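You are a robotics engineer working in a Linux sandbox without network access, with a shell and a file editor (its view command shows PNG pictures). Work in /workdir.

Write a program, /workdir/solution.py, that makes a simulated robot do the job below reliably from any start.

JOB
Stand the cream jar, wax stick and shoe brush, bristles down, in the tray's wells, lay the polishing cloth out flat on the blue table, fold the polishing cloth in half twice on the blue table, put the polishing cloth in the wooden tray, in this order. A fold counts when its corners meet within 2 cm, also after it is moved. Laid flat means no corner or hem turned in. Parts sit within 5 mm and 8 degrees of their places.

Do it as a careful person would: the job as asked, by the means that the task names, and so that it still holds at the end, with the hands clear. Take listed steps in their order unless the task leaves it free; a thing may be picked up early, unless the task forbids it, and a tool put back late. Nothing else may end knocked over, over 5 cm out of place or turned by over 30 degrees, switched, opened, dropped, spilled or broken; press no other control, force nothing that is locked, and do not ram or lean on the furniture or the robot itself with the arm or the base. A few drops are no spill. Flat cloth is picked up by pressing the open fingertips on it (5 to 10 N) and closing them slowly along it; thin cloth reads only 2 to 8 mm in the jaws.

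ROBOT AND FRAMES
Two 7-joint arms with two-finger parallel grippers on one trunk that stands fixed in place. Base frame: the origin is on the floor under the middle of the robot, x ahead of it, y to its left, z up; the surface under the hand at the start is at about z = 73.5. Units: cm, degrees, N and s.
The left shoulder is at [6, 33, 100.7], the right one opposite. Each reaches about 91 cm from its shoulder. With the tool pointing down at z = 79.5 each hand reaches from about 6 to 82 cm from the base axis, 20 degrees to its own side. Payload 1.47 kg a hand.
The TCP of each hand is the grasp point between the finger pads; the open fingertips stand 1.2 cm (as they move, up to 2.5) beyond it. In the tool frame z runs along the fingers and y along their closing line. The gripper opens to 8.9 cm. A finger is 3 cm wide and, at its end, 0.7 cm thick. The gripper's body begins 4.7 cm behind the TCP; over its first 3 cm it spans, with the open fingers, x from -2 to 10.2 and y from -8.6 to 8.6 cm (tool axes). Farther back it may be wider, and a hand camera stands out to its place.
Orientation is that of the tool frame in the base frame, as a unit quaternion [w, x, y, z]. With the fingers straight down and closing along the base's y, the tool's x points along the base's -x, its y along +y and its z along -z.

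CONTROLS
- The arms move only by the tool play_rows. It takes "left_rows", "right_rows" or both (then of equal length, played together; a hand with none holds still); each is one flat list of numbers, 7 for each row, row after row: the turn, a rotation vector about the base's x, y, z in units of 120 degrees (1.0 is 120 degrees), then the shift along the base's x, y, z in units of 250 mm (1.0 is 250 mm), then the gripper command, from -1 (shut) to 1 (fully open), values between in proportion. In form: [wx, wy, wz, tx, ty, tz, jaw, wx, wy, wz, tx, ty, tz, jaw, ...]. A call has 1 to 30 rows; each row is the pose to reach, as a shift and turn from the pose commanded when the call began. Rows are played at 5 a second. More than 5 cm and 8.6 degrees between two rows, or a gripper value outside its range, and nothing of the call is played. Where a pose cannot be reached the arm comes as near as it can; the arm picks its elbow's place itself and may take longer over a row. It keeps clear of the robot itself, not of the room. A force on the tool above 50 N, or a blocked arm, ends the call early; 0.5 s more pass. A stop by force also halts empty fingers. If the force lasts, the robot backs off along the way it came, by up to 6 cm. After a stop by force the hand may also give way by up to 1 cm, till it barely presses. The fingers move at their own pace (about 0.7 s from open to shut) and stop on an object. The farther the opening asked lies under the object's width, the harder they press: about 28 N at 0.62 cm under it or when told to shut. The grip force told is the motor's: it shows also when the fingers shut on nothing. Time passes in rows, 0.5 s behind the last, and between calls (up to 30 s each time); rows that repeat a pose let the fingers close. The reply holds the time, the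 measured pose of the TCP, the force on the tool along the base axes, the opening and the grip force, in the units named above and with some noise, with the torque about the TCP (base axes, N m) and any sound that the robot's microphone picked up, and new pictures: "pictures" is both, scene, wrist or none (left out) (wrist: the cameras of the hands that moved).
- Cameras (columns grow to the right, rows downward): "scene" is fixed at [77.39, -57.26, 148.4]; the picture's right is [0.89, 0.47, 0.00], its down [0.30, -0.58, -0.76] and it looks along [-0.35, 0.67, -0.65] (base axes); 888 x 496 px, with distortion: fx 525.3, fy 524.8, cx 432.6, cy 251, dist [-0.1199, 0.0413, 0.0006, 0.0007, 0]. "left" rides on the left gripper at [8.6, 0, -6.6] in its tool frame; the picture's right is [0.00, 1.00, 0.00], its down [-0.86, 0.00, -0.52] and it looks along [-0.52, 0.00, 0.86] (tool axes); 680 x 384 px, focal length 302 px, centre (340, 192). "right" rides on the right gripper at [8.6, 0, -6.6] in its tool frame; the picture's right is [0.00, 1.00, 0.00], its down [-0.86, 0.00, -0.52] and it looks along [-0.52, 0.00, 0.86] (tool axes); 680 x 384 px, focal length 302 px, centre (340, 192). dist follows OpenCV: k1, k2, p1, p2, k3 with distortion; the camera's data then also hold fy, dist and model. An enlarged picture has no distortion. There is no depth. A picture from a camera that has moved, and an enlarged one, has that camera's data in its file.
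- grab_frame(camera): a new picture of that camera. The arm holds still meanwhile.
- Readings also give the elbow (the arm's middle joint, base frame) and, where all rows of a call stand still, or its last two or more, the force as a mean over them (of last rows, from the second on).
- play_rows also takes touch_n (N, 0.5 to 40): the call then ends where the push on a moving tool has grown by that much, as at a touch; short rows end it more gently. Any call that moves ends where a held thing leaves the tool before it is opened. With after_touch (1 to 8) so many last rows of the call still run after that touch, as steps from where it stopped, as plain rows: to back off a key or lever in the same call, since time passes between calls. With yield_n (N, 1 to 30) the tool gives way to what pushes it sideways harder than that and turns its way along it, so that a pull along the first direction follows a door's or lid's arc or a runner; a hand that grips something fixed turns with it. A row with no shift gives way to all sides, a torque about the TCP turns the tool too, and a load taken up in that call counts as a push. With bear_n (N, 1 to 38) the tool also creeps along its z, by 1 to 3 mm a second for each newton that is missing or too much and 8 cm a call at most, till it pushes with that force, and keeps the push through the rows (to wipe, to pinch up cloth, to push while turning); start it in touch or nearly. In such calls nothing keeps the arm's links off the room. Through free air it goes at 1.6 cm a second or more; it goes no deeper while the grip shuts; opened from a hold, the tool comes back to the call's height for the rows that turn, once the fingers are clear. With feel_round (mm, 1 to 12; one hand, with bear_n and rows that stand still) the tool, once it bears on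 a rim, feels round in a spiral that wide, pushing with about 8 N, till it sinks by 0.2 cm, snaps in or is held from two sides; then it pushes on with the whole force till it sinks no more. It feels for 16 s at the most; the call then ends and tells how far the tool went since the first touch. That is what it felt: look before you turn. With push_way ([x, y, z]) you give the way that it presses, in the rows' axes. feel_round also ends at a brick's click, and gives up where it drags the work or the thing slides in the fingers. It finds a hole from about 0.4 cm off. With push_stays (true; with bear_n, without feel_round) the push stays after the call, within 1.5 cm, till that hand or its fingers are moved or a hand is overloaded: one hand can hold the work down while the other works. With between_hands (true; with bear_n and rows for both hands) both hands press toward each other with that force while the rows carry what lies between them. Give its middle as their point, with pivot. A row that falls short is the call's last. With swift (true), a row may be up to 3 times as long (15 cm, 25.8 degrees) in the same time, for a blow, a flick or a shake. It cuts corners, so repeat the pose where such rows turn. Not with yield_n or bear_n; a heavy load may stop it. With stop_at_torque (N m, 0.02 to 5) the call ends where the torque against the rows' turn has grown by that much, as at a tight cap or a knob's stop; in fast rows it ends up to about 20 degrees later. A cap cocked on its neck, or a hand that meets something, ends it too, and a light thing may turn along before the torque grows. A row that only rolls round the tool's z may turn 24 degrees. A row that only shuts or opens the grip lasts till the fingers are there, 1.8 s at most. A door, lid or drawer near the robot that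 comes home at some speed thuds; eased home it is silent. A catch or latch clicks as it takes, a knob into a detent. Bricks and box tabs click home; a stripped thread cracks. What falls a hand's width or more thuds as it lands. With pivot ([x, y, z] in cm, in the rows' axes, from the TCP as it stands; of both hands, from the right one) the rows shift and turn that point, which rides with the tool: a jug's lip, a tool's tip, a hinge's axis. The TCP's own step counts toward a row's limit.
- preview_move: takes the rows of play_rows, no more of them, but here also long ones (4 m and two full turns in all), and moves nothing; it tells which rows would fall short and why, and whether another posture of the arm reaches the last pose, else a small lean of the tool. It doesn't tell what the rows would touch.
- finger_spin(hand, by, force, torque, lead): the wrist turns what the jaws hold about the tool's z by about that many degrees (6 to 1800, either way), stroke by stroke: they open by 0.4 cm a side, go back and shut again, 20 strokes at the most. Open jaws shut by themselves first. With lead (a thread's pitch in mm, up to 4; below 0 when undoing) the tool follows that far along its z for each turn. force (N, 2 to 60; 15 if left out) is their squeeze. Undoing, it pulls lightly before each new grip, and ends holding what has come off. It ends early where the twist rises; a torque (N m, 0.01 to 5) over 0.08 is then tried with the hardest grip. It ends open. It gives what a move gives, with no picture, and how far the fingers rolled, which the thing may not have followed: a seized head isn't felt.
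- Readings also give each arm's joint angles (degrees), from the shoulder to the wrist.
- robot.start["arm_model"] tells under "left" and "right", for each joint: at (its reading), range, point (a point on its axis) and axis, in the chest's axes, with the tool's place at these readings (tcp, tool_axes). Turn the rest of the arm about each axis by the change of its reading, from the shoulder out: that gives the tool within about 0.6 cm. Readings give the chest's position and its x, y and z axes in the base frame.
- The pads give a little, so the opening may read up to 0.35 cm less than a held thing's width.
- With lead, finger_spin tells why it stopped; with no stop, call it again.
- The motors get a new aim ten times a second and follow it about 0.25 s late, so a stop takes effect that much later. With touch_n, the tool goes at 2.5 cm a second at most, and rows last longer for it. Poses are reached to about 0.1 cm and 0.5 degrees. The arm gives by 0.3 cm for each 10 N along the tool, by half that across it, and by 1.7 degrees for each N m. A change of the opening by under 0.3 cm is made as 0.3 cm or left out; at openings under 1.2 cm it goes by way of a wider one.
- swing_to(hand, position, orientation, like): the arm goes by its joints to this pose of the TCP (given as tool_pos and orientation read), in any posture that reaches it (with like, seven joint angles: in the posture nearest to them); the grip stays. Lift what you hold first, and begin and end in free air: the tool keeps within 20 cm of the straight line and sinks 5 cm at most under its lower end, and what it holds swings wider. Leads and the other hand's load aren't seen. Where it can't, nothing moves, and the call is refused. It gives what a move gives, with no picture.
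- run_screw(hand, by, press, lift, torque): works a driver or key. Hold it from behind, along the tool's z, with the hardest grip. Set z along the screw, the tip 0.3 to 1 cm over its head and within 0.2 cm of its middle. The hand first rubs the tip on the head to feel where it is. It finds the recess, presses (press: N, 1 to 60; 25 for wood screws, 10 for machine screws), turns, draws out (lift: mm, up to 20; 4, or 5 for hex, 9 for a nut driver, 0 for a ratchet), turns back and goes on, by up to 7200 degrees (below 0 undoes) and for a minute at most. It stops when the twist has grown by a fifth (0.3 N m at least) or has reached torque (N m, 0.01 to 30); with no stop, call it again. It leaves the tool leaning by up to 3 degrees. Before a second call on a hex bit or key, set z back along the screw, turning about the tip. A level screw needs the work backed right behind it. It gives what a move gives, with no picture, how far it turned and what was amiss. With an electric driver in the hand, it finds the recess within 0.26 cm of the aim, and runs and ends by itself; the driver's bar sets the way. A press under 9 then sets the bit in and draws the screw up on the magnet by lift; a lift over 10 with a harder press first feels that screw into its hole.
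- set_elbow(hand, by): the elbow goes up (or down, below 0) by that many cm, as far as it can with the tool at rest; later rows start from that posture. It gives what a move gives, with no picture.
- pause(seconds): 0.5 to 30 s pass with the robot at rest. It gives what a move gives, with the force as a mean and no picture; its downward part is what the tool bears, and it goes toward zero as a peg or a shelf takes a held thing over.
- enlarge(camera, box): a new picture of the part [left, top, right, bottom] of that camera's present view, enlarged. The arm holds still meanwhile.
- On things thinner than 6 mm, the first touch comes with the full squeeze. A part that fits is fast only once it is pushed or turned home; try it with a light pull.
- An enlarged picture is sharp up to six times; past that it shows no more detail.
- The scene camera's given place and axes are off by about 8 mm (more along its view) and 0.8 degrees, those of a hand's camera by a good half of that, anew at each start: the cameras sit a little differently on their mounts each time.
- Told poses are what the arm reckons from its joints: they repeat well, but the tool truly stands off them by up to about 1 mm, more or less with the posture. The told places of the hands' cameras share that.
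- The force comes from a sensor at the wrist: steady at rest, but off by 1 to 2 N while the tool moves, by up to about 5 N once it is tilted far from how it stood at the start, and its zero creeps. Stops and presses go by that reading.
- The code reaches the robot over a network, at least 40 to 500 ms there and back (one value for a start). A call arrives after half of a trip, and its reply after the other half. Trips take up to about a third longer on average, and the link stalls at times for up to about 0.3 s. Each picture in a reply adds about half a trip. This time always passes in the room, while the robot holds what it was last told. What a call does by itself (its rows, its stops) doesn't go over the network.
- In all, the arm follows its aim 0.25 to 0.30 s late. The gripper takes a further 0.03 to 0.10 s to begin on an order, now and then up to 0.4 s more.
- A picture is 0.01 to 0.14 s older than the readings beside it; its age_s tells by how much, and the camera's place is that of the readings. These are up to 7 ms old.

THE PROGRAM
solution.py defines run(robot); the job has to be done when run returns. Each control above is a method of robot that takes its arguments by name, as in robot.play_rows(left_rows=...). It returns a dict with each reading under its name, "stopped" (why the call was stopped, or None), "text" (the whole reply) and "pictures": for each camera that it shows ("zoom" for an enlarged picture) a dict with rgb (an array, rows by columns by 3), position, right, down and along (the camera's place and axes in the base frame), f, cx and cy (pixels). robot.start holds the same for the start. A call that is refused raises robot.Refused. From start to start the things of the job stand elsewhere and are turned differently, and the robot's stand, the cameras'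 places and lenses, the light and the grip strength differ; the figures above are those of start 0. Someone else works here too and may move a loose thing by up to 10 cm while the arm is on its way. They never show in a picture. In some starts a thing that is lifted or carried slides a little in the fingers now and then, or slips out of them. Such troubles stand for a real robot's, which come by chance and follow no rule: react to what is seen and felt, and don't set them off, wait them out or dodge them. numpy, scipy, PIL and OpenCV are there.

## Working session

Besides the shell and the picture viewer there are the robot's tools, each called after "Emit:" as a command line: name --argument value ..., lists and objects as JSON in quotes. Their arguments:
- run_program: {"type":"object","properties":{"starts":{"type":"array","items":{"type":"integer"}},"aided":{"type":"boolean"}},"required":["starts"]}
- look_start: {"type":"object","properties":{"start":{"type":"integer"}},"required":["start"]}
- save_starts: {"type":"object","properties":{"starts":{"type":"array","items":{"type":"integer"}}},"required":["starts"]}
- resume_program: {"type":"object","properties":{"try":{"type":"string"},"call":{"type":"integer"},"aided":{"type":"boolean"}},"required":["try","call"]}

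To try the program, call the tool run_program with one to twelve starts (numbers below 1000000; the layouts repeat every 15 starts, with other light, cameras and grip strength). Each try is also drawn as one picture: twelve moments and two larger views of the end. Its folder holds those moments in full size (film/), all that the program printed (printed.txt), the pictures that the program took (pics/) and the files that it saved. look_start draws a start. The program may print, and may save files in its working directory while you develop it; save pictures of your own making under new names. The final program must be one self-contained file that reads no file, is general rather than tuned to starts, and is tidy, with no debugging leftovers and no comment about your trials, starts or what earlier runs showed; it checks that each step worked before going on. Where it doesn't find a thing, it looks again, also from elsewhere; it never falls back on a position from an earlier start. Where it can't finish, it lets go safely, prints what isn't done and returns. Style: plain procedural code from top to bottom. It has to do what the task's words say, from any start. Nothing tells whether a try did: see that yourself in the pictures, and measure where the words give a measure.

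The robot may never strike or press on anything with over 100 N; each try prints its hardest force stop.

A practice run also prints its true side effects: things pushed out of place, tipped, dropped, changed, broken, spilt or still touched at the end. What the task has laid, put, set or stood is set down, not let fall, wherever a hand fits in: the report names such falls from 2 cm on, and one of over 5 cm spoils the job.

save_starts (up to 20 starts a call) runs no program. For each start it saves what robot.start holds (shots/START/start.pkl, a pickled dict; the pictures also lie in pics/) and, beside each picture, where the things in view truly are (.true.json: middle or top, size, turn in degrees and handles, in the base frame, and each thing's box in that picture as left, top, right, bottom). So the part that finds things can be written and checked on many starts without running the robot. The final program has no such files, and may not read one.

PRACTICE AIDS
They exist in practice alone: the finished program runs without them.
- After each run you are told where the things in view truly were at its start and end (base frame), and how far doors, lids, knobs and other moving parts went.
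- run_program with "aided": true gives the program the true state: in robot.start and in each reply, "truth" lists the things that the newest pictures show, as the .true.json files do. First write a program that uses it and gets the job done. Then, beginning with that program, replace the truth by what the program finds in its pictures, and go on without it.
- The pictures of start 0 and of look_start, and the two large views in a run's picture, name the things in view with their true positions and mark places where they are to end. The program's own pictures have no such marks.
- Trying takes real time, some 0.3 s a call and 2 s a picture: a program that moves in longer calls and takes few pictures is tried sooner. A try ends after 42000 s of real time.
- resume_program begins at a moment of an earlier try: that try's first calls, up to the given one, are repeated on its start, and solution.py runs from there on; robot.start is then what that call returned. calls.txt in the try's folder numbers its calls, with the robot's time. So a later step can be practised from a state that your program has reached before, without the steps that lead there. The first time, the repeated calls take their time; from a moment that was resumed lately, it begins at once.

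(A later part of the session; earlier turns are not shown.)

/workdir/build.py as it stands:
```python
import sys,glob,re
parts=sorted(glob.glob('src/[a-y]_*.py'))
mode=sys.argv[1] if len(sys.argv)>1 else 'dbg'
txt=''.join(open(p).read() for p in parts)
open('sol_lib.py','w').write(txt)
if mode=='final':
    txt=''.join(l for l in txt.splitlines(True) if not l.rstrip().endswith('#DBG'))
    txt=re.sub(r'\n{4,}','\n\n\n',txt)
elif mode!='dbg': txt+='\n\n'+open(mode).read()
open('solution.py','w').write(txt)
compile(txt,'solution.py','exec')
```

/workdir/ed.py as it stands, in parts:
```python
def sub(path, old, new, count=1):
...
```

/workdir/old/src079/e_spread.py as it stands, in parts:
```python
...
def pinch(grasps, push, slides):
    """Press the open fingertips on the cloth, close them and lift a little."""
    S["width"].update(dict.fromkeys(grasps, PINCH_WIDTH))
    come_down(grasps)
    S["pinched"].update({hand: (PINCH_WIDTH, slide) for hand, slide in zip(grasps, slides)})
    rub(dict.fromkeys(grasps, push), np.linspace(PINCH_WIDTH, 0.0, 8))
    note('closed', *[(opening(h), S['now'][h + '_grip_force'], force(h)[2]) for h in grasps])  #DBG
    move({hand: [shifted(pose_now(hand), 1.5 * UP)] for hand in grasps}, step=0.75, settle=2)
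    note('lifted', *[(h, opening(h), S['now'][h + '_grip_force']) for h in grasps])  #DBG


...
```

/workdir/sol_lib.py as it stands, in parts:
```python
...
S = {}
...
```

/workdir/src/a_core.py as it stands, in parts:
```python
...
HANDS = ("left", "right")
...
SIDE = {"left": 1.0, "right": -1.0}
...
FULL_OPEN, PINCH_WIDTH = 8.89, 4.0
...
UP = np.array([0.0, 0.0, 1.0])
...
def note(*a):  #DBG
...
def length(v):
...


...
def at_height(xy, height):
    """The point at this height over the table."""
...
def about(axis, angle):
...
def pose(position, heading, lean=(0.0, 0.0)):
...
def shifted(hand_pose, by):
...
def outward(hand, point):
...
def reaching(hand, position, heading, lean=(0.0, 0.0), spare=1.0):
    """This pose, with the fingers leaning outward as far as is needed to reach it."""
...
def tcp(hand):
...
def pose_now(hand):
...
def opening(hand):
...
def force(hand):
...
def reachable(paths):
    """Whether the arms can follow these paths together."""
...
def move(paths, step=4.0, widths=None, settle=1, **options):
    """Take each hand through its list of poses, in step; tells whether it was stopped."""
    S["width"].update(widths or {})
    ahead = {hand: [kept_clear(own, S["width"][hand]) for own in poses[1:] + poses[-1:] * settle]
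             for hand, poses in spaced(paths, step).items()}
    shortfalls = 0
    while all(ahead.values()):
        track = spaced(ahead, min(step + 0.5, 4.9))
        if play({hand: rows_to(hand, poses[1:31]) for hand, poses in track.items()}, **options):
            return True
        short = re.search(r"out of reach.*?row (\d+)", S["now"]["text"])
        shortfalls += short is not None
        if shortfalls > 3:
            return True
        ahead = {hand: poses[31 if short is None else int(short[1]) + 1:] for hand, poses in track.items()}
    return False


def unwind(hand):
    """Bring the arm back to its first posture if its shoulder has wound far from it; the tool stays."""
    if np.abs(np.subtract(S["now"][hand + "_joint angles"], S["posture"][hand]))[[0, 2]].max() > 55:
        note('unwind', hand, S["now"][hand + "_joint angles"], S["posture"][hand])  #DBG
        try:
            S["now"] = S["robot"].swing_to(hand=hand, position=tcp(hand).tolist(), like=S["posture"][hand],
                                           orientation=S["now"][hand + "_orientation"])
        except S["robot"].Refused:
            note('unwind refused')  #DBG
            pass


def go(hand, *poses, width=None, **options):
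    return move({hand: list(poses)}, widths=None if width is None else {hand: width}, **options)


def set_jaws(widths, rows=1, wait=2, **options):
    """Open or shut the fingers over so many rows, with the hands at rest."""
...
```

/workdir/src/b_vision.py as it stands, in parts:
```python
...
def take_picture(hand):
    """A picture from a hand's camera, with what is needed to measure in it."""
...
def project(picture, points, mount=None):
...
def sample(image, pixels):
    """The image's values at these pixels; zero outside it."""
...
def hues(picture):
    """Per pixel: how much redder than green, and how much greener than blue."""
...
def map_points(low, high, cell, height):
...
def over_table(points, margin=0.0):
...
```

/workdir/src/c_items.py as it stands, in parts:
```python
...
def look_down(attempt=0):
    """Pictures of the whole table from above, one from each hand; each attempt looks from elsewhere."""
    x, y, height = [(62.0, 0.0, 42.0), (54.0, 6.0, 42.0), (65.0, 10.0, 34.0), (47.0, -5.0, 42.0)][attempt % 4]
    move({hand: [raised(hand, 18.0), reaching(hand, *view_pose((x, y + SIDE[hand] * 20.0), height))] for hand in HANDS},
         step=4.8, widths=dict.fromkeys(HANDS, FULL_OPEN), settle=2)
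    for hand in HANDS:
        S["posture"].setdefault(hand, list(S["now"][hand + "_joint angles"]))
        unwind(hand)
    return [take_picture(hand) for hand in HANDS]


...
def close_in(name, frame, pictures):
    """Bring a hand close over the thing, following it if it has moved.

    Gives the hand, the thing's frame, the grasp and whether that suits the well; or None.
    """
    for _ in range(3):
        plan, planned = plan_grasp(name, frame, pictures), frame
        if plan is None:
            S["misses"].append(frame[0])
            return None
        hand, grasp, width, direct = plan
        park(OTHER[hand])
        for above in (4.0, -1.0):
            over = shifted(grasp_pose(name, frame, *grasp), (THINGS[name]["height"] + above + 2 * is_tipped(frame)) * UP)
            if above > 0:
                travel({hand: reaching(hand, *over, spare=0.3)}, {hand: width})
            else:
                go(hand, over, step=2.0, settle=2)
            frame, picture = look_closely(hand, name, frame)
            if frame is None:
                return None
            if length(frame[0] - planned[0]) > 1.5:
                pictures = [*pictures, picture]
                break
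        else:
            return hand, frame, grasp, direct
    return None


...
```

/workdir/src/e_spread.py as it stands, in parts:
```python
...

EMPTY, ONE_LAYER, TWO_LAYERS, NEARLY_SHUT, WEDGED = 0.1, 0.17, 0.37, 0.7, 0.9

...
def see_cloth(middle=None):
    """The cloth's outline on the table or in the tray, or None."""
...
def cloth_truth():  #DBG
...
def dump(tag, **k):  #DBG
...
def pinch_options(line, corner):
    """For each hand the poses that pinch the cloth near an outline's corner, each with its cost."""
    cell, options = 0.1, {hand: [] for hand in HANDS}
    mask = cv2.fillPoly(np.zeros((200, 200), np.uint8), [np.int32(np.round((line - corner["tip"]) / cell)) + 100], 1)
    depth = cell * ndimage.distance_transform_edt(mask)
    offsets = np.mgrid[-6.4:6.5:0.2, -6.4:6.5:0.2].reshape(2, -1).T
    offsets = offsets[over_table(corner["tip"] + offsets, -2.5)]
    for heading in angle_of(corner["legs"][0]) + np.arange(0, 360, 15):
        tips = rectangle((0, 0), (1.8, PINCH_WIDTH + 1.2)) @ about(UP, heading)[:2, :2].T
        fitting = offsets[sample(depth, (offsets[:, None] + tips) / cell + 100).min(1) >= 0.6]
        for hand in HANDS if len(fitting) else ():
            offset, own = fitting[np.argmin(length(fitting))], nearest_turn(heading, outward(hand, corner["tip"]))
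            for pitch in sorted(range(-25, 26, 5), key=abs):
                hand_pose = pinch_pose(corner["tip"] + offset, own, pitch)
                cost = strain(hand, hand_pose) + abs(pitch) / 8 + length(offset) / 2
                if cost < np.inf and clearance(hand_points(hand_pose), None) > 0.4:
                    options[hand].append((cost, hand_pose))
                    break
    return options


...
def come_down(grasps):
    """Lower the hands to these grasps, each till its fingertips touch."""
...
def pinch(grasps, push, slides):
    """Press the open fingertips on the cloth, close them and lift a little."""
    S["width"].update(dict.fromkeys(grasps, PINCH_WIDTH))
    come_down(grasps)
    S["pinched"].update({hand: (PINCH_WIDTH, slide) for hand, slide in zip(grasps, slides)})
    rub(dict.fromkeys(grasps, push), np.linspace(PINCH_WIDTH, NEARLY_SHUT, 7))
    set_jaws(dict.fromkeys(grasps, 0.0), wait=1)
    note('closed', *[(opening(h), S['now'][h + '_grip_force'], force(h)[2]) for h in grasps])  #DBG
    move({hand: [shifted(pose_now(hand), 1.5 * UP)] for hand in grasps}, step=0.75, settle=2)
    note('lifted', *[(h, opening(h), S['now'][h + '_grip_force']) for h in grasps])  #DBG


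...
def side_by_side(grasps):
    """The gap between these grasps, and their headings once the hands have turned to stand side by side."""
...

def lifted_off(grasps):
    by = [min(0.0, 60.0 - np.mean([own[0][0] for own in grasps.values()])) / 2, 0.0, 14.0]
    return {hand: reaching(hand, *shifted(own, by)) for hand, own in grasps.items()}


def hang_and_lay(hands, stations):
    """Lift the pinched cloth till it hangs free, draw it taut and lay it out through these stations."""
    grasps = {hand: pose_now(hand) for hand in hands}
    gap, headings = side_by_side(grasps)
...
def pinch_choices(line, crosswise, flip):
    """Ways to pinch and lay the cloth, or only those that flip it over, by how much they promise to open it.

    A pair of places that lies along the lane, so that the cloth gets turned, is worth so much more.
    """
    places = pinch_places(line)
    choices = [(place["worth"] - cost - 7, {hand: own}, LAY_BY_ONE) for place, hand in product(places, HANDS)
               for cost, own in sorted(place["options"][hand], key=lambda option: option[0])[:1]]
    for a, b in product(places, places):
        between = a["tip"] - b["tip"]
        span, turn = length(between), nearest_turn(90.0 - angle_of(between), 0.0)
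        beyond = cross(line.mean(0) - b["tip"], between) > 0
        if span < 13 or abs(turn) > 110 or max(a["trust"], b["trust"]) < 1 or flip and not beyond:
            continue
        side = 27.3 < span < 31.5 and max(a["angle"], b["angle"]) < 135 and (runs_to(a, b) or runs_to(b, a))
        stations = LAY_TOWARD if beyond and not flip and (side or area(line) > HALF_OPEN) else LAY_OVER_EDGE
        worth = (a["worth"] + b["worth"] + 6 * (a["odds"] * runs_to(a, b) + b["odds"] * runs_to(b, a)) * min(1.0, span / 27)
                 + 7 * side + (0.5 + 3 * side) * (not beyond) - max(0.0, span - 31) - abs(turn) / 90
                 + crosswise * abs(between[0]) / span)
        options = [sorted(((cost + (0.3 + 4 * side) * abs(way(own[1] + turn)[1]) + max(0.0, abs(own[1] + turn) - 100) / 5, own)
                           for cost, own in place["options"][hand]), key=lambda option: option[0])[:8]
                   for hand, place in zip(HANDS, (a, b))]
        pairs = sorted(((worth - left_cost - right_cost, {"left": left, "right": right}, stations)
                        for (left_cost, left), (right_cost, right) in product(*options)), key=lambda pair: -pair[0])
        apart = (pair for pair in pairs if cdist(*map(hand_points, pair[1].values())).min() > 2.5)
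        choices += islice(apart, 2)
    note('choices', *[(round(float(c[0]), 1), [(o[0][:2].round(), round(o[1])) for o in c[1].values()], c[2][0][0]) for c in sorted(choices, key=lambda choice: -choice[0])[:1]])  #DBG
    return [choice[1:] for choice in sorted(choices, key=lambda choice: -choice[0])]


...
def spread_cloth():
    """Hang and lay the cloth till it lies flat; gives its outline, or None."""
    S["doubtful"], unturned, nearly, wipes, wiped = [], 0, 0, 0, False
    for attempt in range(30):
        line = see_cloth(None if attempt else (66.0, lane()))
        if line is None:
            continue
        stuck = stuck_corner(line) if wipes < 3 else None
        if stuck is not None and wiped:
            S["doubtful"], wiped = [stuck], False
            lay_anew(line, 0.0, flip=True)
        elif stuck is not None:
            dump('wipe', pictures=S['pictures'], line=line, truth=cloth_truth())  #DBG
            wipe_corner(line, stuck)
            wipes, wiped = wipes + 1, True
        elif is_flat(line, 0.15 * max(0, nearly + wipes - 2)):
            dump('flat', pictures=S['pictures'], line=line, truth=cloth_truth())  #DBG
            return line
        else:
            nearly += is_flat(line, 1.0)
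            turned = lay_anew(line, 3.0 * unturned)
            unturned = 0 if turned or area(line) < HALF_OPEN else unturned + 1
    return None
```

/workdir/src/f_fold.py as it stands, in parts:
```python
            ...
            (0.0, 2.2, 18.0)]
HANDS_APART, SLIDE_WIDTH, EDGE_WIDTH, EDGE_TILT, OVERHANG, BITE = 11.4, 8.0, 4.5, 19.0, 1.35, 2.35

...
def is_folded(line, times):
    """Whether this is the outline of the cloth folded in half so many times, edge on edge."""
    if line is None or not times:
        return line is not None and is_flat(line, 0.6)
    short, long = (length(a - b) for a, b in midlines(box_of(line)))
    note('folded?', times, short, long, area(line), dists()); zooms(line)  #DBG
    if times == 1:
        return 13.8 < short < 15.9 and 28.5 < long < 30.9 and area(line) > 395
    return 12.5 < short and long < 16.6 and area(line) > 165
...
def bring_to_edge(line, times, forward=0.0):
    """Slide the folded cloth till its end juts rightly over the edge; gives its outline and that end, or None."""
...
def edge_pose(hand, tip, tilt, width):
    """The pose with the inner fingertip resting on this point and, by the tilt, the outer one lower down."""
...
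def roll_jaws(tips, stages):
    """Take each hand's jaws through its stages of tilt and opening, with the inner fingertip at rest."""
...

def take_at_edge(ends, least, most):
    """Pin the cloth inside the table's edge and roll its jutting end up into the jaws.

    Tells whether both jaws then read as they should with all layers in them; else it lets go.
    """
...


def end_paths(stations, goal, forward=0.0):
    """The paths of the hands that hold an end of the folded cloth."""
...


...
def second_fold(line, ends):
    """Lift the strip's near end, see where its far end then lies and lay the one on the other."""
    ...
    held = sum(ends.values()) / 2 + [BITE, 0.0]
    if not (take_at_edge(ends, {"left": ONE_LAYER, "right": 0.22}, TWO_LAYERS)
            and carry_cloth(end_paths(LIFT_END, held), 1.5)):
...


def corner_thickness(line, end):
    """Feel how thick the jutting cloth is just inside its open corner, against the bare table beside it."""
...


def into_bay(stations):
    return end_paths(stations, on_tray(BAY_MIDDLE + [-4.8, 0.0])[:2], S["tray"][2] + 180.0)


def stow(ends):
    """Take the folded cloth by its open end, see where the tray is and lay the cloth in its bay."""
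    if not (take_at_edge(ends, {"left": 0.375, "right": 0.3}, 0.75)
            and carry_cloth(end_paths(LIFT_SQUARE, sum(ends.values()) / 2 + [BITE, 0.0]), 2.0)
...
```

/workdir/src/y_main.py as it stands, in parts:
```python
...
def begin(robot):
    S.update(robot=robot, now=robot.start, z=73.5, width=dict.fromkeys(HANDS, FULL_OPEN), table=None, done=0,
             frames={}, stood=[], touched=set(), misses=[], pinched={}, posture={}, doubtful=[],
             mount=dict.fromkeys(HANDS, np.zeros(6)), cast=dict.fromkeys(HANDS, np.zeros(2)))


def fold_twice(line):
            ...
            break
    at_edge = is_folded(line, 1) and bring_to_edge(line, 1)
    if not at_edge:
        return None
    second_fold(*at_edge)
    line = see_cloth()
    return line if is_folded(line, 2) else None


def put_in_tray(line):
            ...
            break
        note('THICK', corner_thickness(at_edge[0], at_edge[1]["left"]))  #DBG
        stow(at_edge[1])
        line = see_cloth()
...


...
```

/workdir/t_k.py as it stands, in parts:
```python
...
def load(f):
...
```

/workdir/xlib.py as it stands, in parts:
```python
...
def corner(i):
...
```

```bash
cd /workdir && cat > t_lb.py <<'E'
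import sys,glob
from t_k import *
fs=sorted(glob.glob('runs/%s_*/d*_bit.pkl'%sys.argv[1]),key=lambda f:(f.split('/d')[0],int(f.split('/d')[1].split('_')[0])))
R=[]
for f in fs:
    d=load(f); c=np.array(d['truth'][0]); near=c[c[:,0]<40]; strip=c[:,0].max()>55
    if '080_start30' in f: S['mount']['right']=np.array([-0.56,-0.24,-0.45,-0.07,-0.28,0.34])
    out=[]
    for p in d['pictures'][::-1 if strip else 1]:
        tip=d['tips'][p['hand']]
        Y=hues(p)[1]-S['cast'][p['hand']][1]
        g=lambda a,b,w:sample(Y,project(p,map_points(tip[:2]+[a,-w],tip[:2]+[b,w],0.05,0.0)))
        for m,t in ((0.35,0.4),(0.5,0.4),(0.5,0.33)):
            out.append((g(-3,-m-p['width']/2,3)>t).sum()*0.0025)
        out+=[p['width']]
    R.append((out[1],f.split('start')[1][:-8],'strip' if strip else 'sq   ','%.1f'%(near[:,2].min()-73.5),np.round(out,2)))
for r in sorted(R,key=lambda r:r[0])[:34]: print(*r[1:])
E
python3 t_lb.py 080
```

```text
30/d373 sq    2.7 [0.16 0.   0.   0.4  0.65 0.19 0.43 0.4 ]
31/d228 strip 2.7 [0.07 0.   0.   0.27 0.   0.   0.   0.23]
31/d312 sq    2.7 [0.02 0.   0.   0.42 0.   0.   0.   0.42]
31/d489 strip 2.7 [0.04 0.   0.   0.27 0.87 0.86 1.01 0.19]
34/d220 sq    2.7 [0.01 0.   0.   0.4  0.   0.   0.   0.4 ]
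35/d481 strip 3.0 [0.06 0.   0.   0.27 0.02 0.   0.   0.27]
35/d740 strip 2.9 [0.2  0.   0.   0.27 0.04 0.   0.   0.24]
35/d797 sq    2.6 [0.1  0.   0.   0.41 0.04 0.   0.   0.41]
35/d1193 sq    2.7 [0.17 0.   0.02 0.53 0.   0.   0.   0.53]
37/d442 strip 1.2 [0.   0.   0.   0.28 0.04 0.04 0.05 0.2 ]
42/d377 strip 2.9 [0.01 0.   0.   0.29 0.16 0.   0.   0.29]
42/d527 sq    2.6 [0.32 0.   0.   0.4  0.   0.   0.   0.5 ]
42/d804 sq    2.7 [0.12 0.   0.   0.36 0.2  0.   0.01 0.4 ]
42/d844 sq    2.8 [0.06 0.   0.   0.32 0.   0.   0.   0.4 ]
42/d884 sq    2.7 [0.12 0.   0.   0.32 0.03 0.   0.   0.4 ]
43/d250 strip 3.0 [0.06 0.   0.   0.25 3.3  3.12 3.29 0.11]
43/d481 strip 2.9 [0.18 0.   0.   0.25 0.   0.   0.   0.25]
43/d575 sq    2.6 [0.42 0.   0.   0.4  0.03 0.   0.   0.4 ]
44/d265 strip 2.9 [0.03 0.   0.   0.3  0.21 0.   0.06 0.3 ]
44/d458 strip 2.5 [0.12 0.   0.   0.22 0.32 0.12 0.17 0.3 ]
34/d176 strip 3.0 [0.23 0.01 0.04 0.24 0.   0.   0.   0.28]
35/d1096 strip 3.0 [0.27 0.03 0.07 0.27 0.   0.   0.   0.27]
44/d322 sq    2.6 [0.51 0.04 0.1  0.44 0.02 0.   0.   0.44]
32/d683 strip 1.3 [0.27 0.11 0.24 0.21 0.   0.   0.   0.27]
44/d592 sq    2.1 [0.52 0.12 0.18 0.41 0.   0.   0.   0.41]
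42/d760 strip 0.1 [0.55 0.27 0.32 0.22 0.   0.   0.   0.25]
30/d223 strip 2.9 [0.92 0.51 0.67 0.28 0.19 0.   0.   0.24]
30/d725 strip 0.1 [1.44 0.94 1.14 0.16 0.02 0.   0.05 0.24]
32/d807 strip 0.0 [1.03 0.94 1.14 0.21 0.   0.   0.   0.27]
43/d525 sq    2.1 [1.91 1.51 1.66 0.32 0.   0.   0.   0.4 ]
37/d499 sq    0.1 [1.95 1.68 1.82 0.2  0.92 0.71 0.76 0.25]
30/d1070 strip -0.3 [2.22 1.71 1.89 0.16 0.   0.   0.   0.24]
42/d195 strip 0.3 [2.04 1.8  1.93 0.22 1.97 1.74 1.98 0.22]
35/d538 sq    -0.2 [2.08 1.95 2.1  0.32 1.92 1.68 1.83 0.36]
```

```bash
cd /workdir && python3 - <<'E'
from ed import sub
import re
# revert squeeze
sub('e_spread.py','EMPTY, ONE_LAYER, TWO_LAYERS, NEARLY_SHUT, WEDGED = 0.1, 0.17, 0.37, 0.7, 0.9','EMPTY, ONE_LAYER, TWO_LAYERS, FOUR_LAYERS, WEDGED = 0.1, 0.17, 0.225, 0.37, 0.8')
sub('e_spread.py','''np.linspace(PINCH_WIDTH, NEARLY_SHUT, 7))
    set_jaws(dict.fromkeys(grasps, 0.0), wait=1)''','np.linspace(PINCH_WIDTH, 0.0, 8))')
# crash guard
sub('e_spread.py','''    offsets = offsets[over_table(corner["tip"] + offsets, -2.5)]
''','''    on_table = over_table(corner["tip"] + offsets, -2.5)
''')
sub('e_spread.py','fitting = offsets[sample(depth, (offsets[:, None] + tips) / cell + 100).min(1) >= 0.6]','fitting = offsets[on_table & (sample(depth, (offsets[:, None] + tips) / cell + 100).min(1) >= 0.6)]')
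# arms apart
sub('e_spread.py','''        apart = (pair for pair in pairs if cdist(*map(hand_points, pair[1].values())).min() > 2.5)
''','''        room = 2.5 + 5.0 * (between[0] / span) ** 2
        apart = (pair for pair in pairs if cdist(*map(hand_points, pair[1].values())).min() > room)
''')
sub('e_spread.py','''def lifted_off(grasps):
    by = [min(0.0, 60.0 - np.mean([own[0][0] for own in grasps.values()])) / 2, 0.0, 14.0]
    return {hand: reaching(hand, *shifted(own, by)) for hand, own in grasps.items()}
''','''def lifted_off(grasps):
    """These grasps lifted, and a pair of them turned a little toward standing side by side."""
    middle = np.mean([own[0] for own in grasps.values()], 0)
    turn = 0.25 * (side_by_side(grasps)[1]["left"] - grasps["left"][1]) if len(grasps) == 2 else 0.0
    over = middle + [min(0.0, 60.0 - middle[0]) / 2, 0.0, 14.0]
    return {hand: reaching(hand, over + about(UP, turn) @ (position - middle), heading + turn, lean)
            for hand, (position, heading, lean) in grasps.items()}
''')
sub('e_spread.py','for attempt in range(30):','for attempt in range(40):')
sub('a_core.py','''        if shortfalls > 3:''','''        if shortfalls > 3 or "the other arm" in S["now"]["text"]:''')
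# posture
t=open('src/a_core.py').read()
a=t.index('def unwind'); b=t.index('def go(')
t=t[:a]+'''def unwind(hand):
    """Bring the elbow back over the line from shoulder to wrist if the arm has wound up; the tool stays."""
    like = [-SIDE[hand] * outward(hand, tcp(hand)), -10.0, 0.0, 124.0, 0.0, 35.0, 25.0]
    for _ in range(2):
        if abs(S["now"][hand + "_joint angles"][2]) < 45:
            return
        note('unwind', hand, S["now"][hand + "_joint angles"])  #DBG
        try:
            S["now"] = S["robot"].swing_to(hand=hand, position=tcp(hand).tolist(), like=like,
                                           orientation=S["now"][hand + "_orientation"])
            return
        except S["robot"].Refused:
            note('unwind refused')  #DBG
            S["now"] = S["robot"].set_elbow(hand=hand, by=20.0)


'''+t[b:]
open('src/a_core.py','w').write(t)
sub('c_items.py','''        S["posture"].setdefault(hand, list(S["now"][hand + "_joint angles"]))
''','')
sub('y_main.py',' posture={},','')
# edge grasp
t=open('src/f_fold.py').read()
a=t.index('def corner_thickness'); b=t.index('def into_bay'); t=t[:a]+t[b:]
a=t.index('def take_at_edge'); b=t.index('def end_paths')
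t=t[:a]+'''def edge_tilt(hand, tip):
    """The steepest tilt that the arm manages over this point, so that its outer finger gets well under the cloth."""
    return next((tilt for tilt in EDGE_TILTS[:-1] if reachable({hand: [edge_pose(hand, tip, tilt + 2.0, EDGE_WIDTH)]})),
                EDGE_TILTS[-1])


def leaves_layer(hand, tip):
    """Whether the hand's camera shows cloth still jutting out beside the jaws that have lifted its end."""
    picture = take_picture(hand)
    beside = map_points(tip[:2] - 3.0, tip[:2] + [-0.5 - opening(hand) / 2, 3.0], 0.05, 0.0)
    yellow = sample(hues(picture)[1], project(picture, beside)) - S["cast"][hand][1]
    note('flap', hand, 0.05 ** 2 * np.sum(yellow > 0.4))  #DBG
    return 0.05 ** 2 * np.sum(yellow > 0.4) > 0.7


def take_at_edge(ends, least, most):
    """Pin the cloth inside the table's edge and roll its jutting end up into the jaws.

    Tells whether the jaws and the cameras then show all layers held; else it lets go.
    """
    tips = {hand: at_height((max(x + BITE, S["edge"] + 0.7), y), 0.0) for hand, (x, y) in ends.items()}
    tilts = {hand: edge_tilt(hand, tip) for hand, tip in tips.items()}
    grasps = {hand: edge_pose(hand, tips[hand], tilts[hand], EDGE_WIDTH) for hand in HANDS}
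    if not move({hand: [shifted(own, 4.0 * UP)] for hand, own in grasps.items()}, step=1.0, settle=0):
        come_down(grasps)
    note('arms', tilts, *[(S['now'][h + '_joint angles'], S['now'][h + '_elbow']) for h in HANDS])  #DBG
    if all(length(tcp(hand) - own[0]) < 1.4 for hand, own in grasps.items()):
        tips = {hand: at_height(tips[hand], tcp(hand)[2] - grasps[hand][0][2]) for hand in HANDS}
        roll_jaws(tips, {hand: [(tilts[hand], EDGE_WIDTH), (tilts[hand], tip[0] - ends[hand][0] - 0.25),
                                (0.0, tip[0] - S["edge"] + 0.3), (0.0, 0.0)] for hand, tip in tips.items()})
        note('closed', *[(opening(h), force(h), S['now'][h + '_grip_force']) for h in grasps])  #DBG
        move({hand: [shifted(pose_now(hand), 1.5 * UP)] for hand in HANDS}, step=0.5, settle=2)
        note('lifted', *[(opening(h), force(h), S['now'][h + '_grip_force']) for h in grasps])  #DBG
        dump('bit', pictures=[take_picture(h) for h in HANDS], truth=cloth_truth(), tips=tips)  #DBG
        if all(least[hand] <= opening(hand) < most and not leaves_layer(hand, tips[hand]) for hand in HANDS):
            return True
        roll_jaws(tips, dict.fromkeys(HANDS, [(0.0, 0.0), (0.0, 0.0), (0.0, EDGE_WIDTH)]))
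    move({hand: [pose(at_height(tcp(hand), 9.0), SIDE[hand] * 90.0)] for hand in HANDS}, step=1.0, settle=0)
    return False


'''+t[b:]
open('src/f_fold.py','w').write(t)
sub('f_fold.py','EDGE_WIDTH, EDGE_TILT, OVERHANG, BITE = 11.4, 8.0, 4.5, 19.0, 1.35, 2.35','EDGE_WIDTH, OVERHANG, BITE = 11.4, 8.0, 4.5, 1.35, 2.35\nEDGE_TILTS = (32.0, 26.0, 19.0)')
sub('f_fold.py','{"left": ONE_LAYER, "right": 0.22}, TWO_LAYERS)','{"left": ONE_LAYER, "right": TWO_LAYERS}, FOUR_LAYERS)')
sub('f_fold.py','{"left": 0.375, "right": 0.3}, 0.75)','{"left": FOUR_LAYERS, "right": 0.3}, WEDGED)')
sub('f_fold.py','28.5 < long < 30.9','28.5 < long < 31.4')
sub('y_main.py','''        note('THICK', corner_thickness(at_edge[0], at_edge[1]["left"]))  #DBG
''','')
sub('y_main.py','''    at_edge = is_folded(line, 1) and bring_to_edge(line, 1)
    if not at_edge:
        return None
    second_fold(*at_edge)
    line = see_cloth()
''','''    for _ in range(3):
        at_edge = is_folded(line, 1) and bring_to_edge(line, 1)
        if not at_edge:
            break
        second_fold(*at_edge)
        line = see_cloth()
''')
E
python3 build.py; sed -n '196,206p' runs/062_start18/calls.txt; grep -n "" runs/080_start31/calls.txt | sed -n '1,2p'; ls runs/080_start31/pics | sed -n '1,400p' | grep png | tr '\n' ' ' | cut -c1-1500
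```

```text
196 442.9 s play_rows
197 443.2 s grab_frame
198 446.7 s play_rows
199 448.9 s play_rows
200 455.8 s play_rows
201 458.0 s play_rows
202 462.5 s play_rows
203 462.8 s grab_frame
204 463.4 s grab_frame
205 468.1 s play_rows
206 468.3 s grab_frame
1:1 5.6 s play_rows
2:2 7.6 s play_rows
000_left.png 000_right.png 000_scene.png 004_left.png 005_right.png 012_right.png 016_left.png 018_left.png 022_right.png 028_right.png 033_left.png 034_right.png 038_left.png 041_left.png 043_left.png 044_right.png 048_left.png 050_left.png 054_left.png 058_left.png 064_left.png 067_left.png 068_right.png 072_left.png 074_left.png 078_left.png 082_left.png 088_left.png 092_left.png 093_right.png 097_left.png 099_left.png 102_left.png 108_left.png 113_left.png 116_left.png 117_right.png 120_left.png 140_left.png 141_right.png 145_left.png 164_left.png 165_right.png 169_left.png 188_left.png 189_right.png 192_left.png 210_left.png 211_right.png 214_left.png 233_left.png 234_right.png 237_left.png 246_scene.png 248_scene.png 253_left.png 254_right.png 255_zoom.png 256_zoom.png 259_right.png 266_left.png 267_right.png 268_zoom.png 269_zoom.png 271_left.png 272_right.png 281_left.png 282_right.png 284_scene.png 285_left.png 286_right.png 288_scene.png 296_left.png 297_right.png 298_zoom.png 299_zoom.png 302_right.png 311_left.png 312_right.png 313_zoom.png 314_zoom.png 316_left.png 317_right.png 323_scene.png 329_scene.png 338_left.png 339_right.png 346_left.png 347_right.png 348_zoom.png 349_zoom.png 351_left.png 352_right.png 355_right.png 361_left.png 362_right.png 363_zoom.png 364_zoom.png 367_left.png 368_right.png 373_scene.png 379_scene.png 388_left.png 389_right.png 391_scene.png 393_scene.png 394_left.png 395_right.png 397_scene.png 404_left.png 405_right.png 407_left.pn
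```

```bash
cd /workdir && wc -l src/*.py && cat src/a_core.py
```

```text
  323 src/a_core.py
  471 src/b_vision.py
  373 src/c_items.py
  102 src/d_cloth.py
  336 src/e_spread.py
  284 src/f_fold.py
   77 src/y_main.py
 1966 total
"""Stand the jar, wax stick and brush in the tray; spread, fold and stow the cloth.

Lengths are in cm and angles in degrees, in the robot's base frame.  A hand pose is
(position, heading of the tool's x axis, lean), where the lean is a horizontal vector
that tells which way and by how many degrees the fingers point off the vertical.
"""
import re
from itertools import islice, product

import cv2
import numpy as np
from scipy import ndimage
from scipy.optimize import least_squares
from scipy.spatial.distance import cdist
from scipy.spatial.transform import Rotation
import time, pickle  #DBG
np.set_printoptions(precision=2, suppress=True, linewidth=200)  #DBG

HANDS = ("left", "right")
OTHER = {"left": "right", "right": "left"}
SIDE = {"left": 1.0, "right": -1.0}
SHOULDER = {"left": np.array([6.0, 33.0, 100.7]), "right": np.array([6.0, -33.0, 100.7])}
ARM_LENGTH, WRIST_BACK, WRIST_ASIDE = 64.9, 24.7, 7.6
FULL_OPEN, PINCH_WIDTH = 8.89, 4.0
CAMERA_IN_TOOL = np.array([8.6, 0.0, -6.6])
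CAMERA_PITCH = 31.0
UP = np.array([0.0, 0.0, 1.0])

TRAY_SIZE, TRAY_HEIGHT, TRAY_FLOOR = (27.0, 20.0), 2.6, 0.6
BAY_MIDDLE, BAY_SIZE = np.array([-3.5, 0.0]), 18.8
WELLS = {"cream jar": np.array([9.75, -3.05]), "wax stick": np.array([9.75, -7.8]),
         "shoe brush": np.array([9.75, 4.75])}
CLOTH_SIZE = 30.0

S = {}
LOG = [None]  #DBG
def note(*a):  #DBG
    if LOG[0] is None: LOG[0] = open('log.txt', 'w'); LOG.append(time.time())  #DBG
    print('[%.0f/%.0f #%d]' % (S.get('now', {}).get('t', 0), time.time() - LOG[1], S.get('calls', 0)), *[round(float(x), 2) if isinstance(x, (float, np.floating)) else x for x in a], file=LOG[0], flush=True)  #DBG
def tr(name, key=None):  #DBG
    for t in S.get('truth', []):  #DBG
        if t['name'] == name and (key is None or key in t): return t if key is None else t[key]  #DBG


# ---------------------------------------------------------------- geometry

def unit(v):
    v = np.asarray(v, float)
    return v / np.maximum(np.linalg.norm(v, axis=-1, keepdims=True), 1e-9)


def length(v):
    return np.linalg.norm(v, axis=-1)


def way(angle):
    return np.array([np.cos(np.radians(angle)), np.sin(np.radians(angle))])


def angle_of(v):
    return float(np.degrees(np.arctan2(v[1], v[0])))


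def nearest_turn(angle, to, period=360.0):
    return angle + period * round((to - angle) / period)


def at_height(xy, height):
    """The point at this height over the table."""
    return np.array([xy[0], xy[1], S["z"] + height])


def about(axis, angle):
    return Rotation.from_rotvec(np.radians(angle) * np.asarray(axis, float)).as_matrix()


def rectangle(middle, size):
    return np.asarray(middle) + np.array([[-1, -1], [1, -1], [1, 1], [-1, 1]]) * np.asarray(size) / 2


def circle(middle, radius, count=24):
    return np.asarray(middle) + radius * way(np.arange(count) * 360 / count).T


def lathe(*rings):
    return np.vstack([np.c_[circle((0, 0), radius, 20), np.full(20, z)] for radius, z in rings])


def tool_axes(heading, lean):
    leaning = Rotation.from_rotvec(np.radians([lean[1], -lean[0], 0.0])).as_matrix()
    return leaning @ about(UP, heading) @ np.diag([1.0, -1.0, -1.0])


def heading_and_lean(axes, near):
    z = axes[:, 2]
    lean = unit(z[:2]) * np.degrees(np.arctan2(length(z[:2]), -z[2]))
    x = Rotation.from_rotvec(np.radians([-lean[1], lean[0], 0.0])).apply(axes[:, 0])
    return nearest_turn(angle_of(x), near), lean


def pose(position, heading, lean=(0.0, 0.0)):
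    return np.array(position, float), float(heading), np.array(lean, float)


def shifted(hand_pose, by):
    return pose(hand_pose[0] + by, hand_pose[1], hand_pose[2])


def tip_length(opening):
    """How far the fingertips stand beyond the TCP."""
    return float(np.interp(opening, [0, 1.5, 3, 5, 7, 8.9], [2.45, 2.5, 2.47, 2.3, 1.87, 1.25]))


def outward(hand, point):
    return angle_of(np.asarray(point)[:2] - SHOULDER[hand][:2])


def spare_reach(hand, hand_pose):
    """How much arm length is left at this pose; below zero it is out of reach."""
    position, heading, lean = hand_pose
    if abs(heading - outward(hand, position)) > 158:
        return -99.0
    z = tool_axes(heading, lean)[:, 2]
    arm = position - WRIST_BACK * z - SHOULDER[hand]
    along = arm @ z
    return ARM_LENGTH - np.hypot(along, length(arm - along * z) - WRIST_ASIDE)


def reaching(hand, position, heading, lean=(0.0, 0.0), spare=1.0):
    """This pose, with the fingers leaning outward as far as is needed to reach it."""
    for extra in range(0, 60, 2):
        candidate = pose(position, heading, np.array(lean) + extra * way(outward(hand, position)))
        if spare_reach(hand, candidate) >= spare:
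            break
    return candidate


# ---------------------------------------------------------------- room for the hand

def finger_points(width):
    tip = tip_length(width)
    return np.array([[x, side * (width / 2 + y), tip - back] for side in (-1, 1) for x in (-1.5, 0, 1.5)
                     for back, thick in ((0, 0.7), (1.5, 1.1), (3, 1.5), (5, 2.2)) for y in (0, thick)])


def body_points(width):
    knuckles = [[x, y * (width / 2 + 4.2), -4.7] for x in (-2, 2) for y in (-1, -0.6, 0, 0.6, 1)]
    camera = [[x, y, z] for x in (6, 8, 10.2) for y in (-4.7, -2.3, 0, 2.3, 4.7) for z in (-4.7, -8)]
    return np.vstack([knuckles, camera, lathe((5.6, -8.0), (5.6, -15.0), (5.6, -25.0))[::2]])


def in_base(points, hand_pose):
    return hand_pose[0] + points @ tool_axes(*hand_pose[1:]).T


def hand_points(hand_pose, width=PINCH_WIDTH):
    return in_base(np.vstack([finger_points(width), body_points(width)]), hand_pose)


def intrusions(points):
    """How deep each point is in the space kept for things behind, left of and right of the table."""
    x, y, height = points[:, 0], points[:, 1], points[:, 2] - S["z"]
    (_, right), (far, left) = S["table"]
    return np.array([np.minimum(x - far, 2.0 * (height - 18.5)),
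                     np.minimum(y - left - 5.5, 8.0 + 1.5 * np.maximum(x - far + 26.0, 0.0) - height),
                     np.minimum(right - 4.0 - y, 14.0 - height)])


def kept_clear(hand_pose, width):
    """This pose, pushed back toward the table as far as the hand intrudes on the surroundings."""
    if S["table"] is None:
        return hand_pose
    behind, left, right = np.maximum(intrusions(in_base(body_points(width), hand_pose)).max(1), 0.0)
    return shifted(hand_pose, [-behind, right - left, 0.0])


# ---------------------------------------------------------------- motion

def tcp(hand):
    return np.array(S["now"][hand + "_tool_pos"], float)


def axes_now(hand):
    w, x, y, z = S["now"][hand + "_orientation"]
    return Rotation.from_quat([x, y, z, w]).as_matrix()


def pose_now(hand):
    roll = SIDE[hand] * S["now"][hand + "_joint angles"][6]
    return pose(tcp(hand), *heading_and_lean(axes_now(hand), outward(hand, tcp(hand)) + roll))


def opening(hand):
    return float(S["now"][hand + "_grip_width"])


def force(hand):
    return np.array(S["now"][hand + "_ft_force"], float)


def jaw_command(width):
    return float(np.clip(2 * width / FULL_OPEN - 1, -1, 1))


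def play(rows, **options):
    """Play rows for one or both hands; tells whether the call was stopped early."""
    flat = {hand + "_rows": [float(v) for row in own for v in row] for hand, own in rows.items()}
    S["now"] = S["robot"].play_rows(pictures="none", **flat, **options)
    S['calls'] = S.get('calls', 0) + 1; S['truth'] = S['now'].get('truth', [])  #DBG
    for l in S['now']['text'].split('\n'):  #DBG
        if not l.startswith(('t:', 'left_', 'right_', 'chest')) and 'joints allow' not in l and 'as much as was asked' not in l and 'stops so far' not in l: note('   !!', l[:230])  #DBG
    return bool(S["now"]["stopped"])


def spaced(paths, step):
    """The hands' paths with poses put in between, in step with each other and near enough to be rows."""
    track = {hand: [pose_now(hand)] for hand in paths}
    for leg in zip(*paths.values()):
        starts = [own[-1] for own in track.values()]
        count = max(max(length(b[0] - a[0]) / step, np.hypot(b[1] - a[1], length(b[2] - a[2])) / 7.8)
                    for a, b in zip(starts, leg))
        count = max(1, int(np.ceil(count - 1e-6)))
        for own, a, b in zip(track.values(), starts, leg):
            own += [tuple(u + (v - u) * (i + 1) / count for u, v in zip(a, b)) for i in range(count)]
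    return track


def rows_to(hand, poses, widths=None):
    """The rows that take this hand from where it is through these poses and openings."""
    origin, back = tcp(hand), axes_now(hand).T
    widths = [S["width"][hand]] * len(poses) if widths is None else widths
    return [[*Rotation.from_matrix(tool_axes(heading, lean) @ back).as_rotvec(degrees=True) / 120,
             *(position - origin) / 25, jaw_command(width)] for (position, heading, lean), width in zip(poses, widths)]


def reachable(paths):
    """Whether the arms can follow these paths together."""
    rows = {hand + "_rows": np.ravel(rows_to(hand, poses)).tolist() for hand, poses in paths.items()}
    try:
        text = S["robot"].preview_move(**rows)["text"]
    except S["robot"].Refused:
        note('preview refused')  #DBG
        return False
    if "fall short" in text: note('preview', text[:150].replace('\n', ' '))  #DBG
    return "fall short" not in text


def move(paths, step=4.0, widths=None, settle=1, **options):
    """Take each hand through its list of poses, in step; tells whether it was stopped."""
    S["width"].update(widths or {})
    ahead = {hand: [kept_clear(own, S["width"][hand]) for own in poses[1:] + poses[-1:] * settle]
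             for hand, poses in spaced(paths, step).items()}
    shortfalls = 0
    while all(ahead.values()):
        track = spaced(ahead, min(step + 0.5, 4.9))
        if play({hand: rows_to(hand, poses[1:31]) for hand, poses in track.items()}, **options):
            return True
        short = re.search(r"out of reach.*?row (\d+)", S["now"]["text"])
        shortfalls += short is not None
        if shortfalls > 3 or "the other arm" in S["now"]["text"]:
            return True
        ahead = {hand: poses[31 if short is None else int(short[1]) + 1:] for hand, poses in track.items()}
    return False


def unwind(hand):
    """Bring the elbow back over the line from shoulder to wrist if the arm has wound up; the tool stays."""
    like = [-SIDE[hand] * outward(hand, tcp(hand)), -10.0, 0.0, 124.0, 0.0, 35.0, 25.0]
    for _ in range(2):
        if abs(S["now"][hand + "_joint angles"][2]) < 45:
            return
        note('unwind', hand, S["now"][hand + "_joint angles"])  #DBG
        try:
            S["now"] = S["robot"].swing_to(hand=hand, position=tcp(hand).tolist(), like=like,
                                           orientation=S["now"][hand + "_orientation"])
            return
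        except S["robot"].Refused:
            note('unwind refused')  #DBG
            S["now"] = S["robot"].set_elbow(hand=hand, by=20.0)


def go(hand, *poses, width=None, **options):
    return move({hand: list(poses)}, widths=None if width is None else {hand: width}, **options)


def set_jaws(widths, rows=1, wait=2, **options):
    """Open or shut the fingers over so many rows, with the hands at rest."""
    ramp = {hand: np.linspace(opening(hand), width, rows + 1)[1:] for hand, width in widths.items()}
    S["width"].update(widths)
    return play({hand: [[0] * 6 + [jaw_command(w)] for w in [*own, *[own[-1]] * wait]]
                 for hand, own in ramp.items()}, **options)


def touch_down(hand, depth, push=3.0, step=0.3):
    """Lower the hand by at most this depth; tells whether it met something."""
    return go(hand, shifted(pose_now(hand), -depth * UP), step=step, settle=0, touch_n=push)


def parked(hand):
    return pose([36.0, SIDE[hand] * 47.0 - 5.0, S["z"] + 32.0], SIDE[hand] * 10.0)


def raised(hand, height):
    """The present pose, lifted to at least this height over the table."""
    position, heading, lean = pose_now(hand)
    return reaching(hand, at_height(position, max(height, position[2] - S["z"])), heading, lean, spare=0.3)


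def park(*hands):
    hands = [hand for hand in hands if length(tcp(hand) - parked(hand)[0]) > 2]
    if hands:
        move({hand: [raised(hand, 18.0), parked(hand)] for hand in hands}, step=4.8, settle=0)


def approach(hand, target, height):
    """A path to this pose that keeps at this height over the table on its way."""
    over = reaching(hand, at_height(target[0], max(height, target[0][2] - S["z"])), *target[1:], spare=0.3)
    return [raised(hand, height), over, target]


def travel(targets, widths=None, height=14.0):
    """Bring empty hands to these poses, keeping above the things on the table."""
    return move({hand: approach(hand, target, height) for hand, target in targets.items()}, step=4.8, widths=widths)
```

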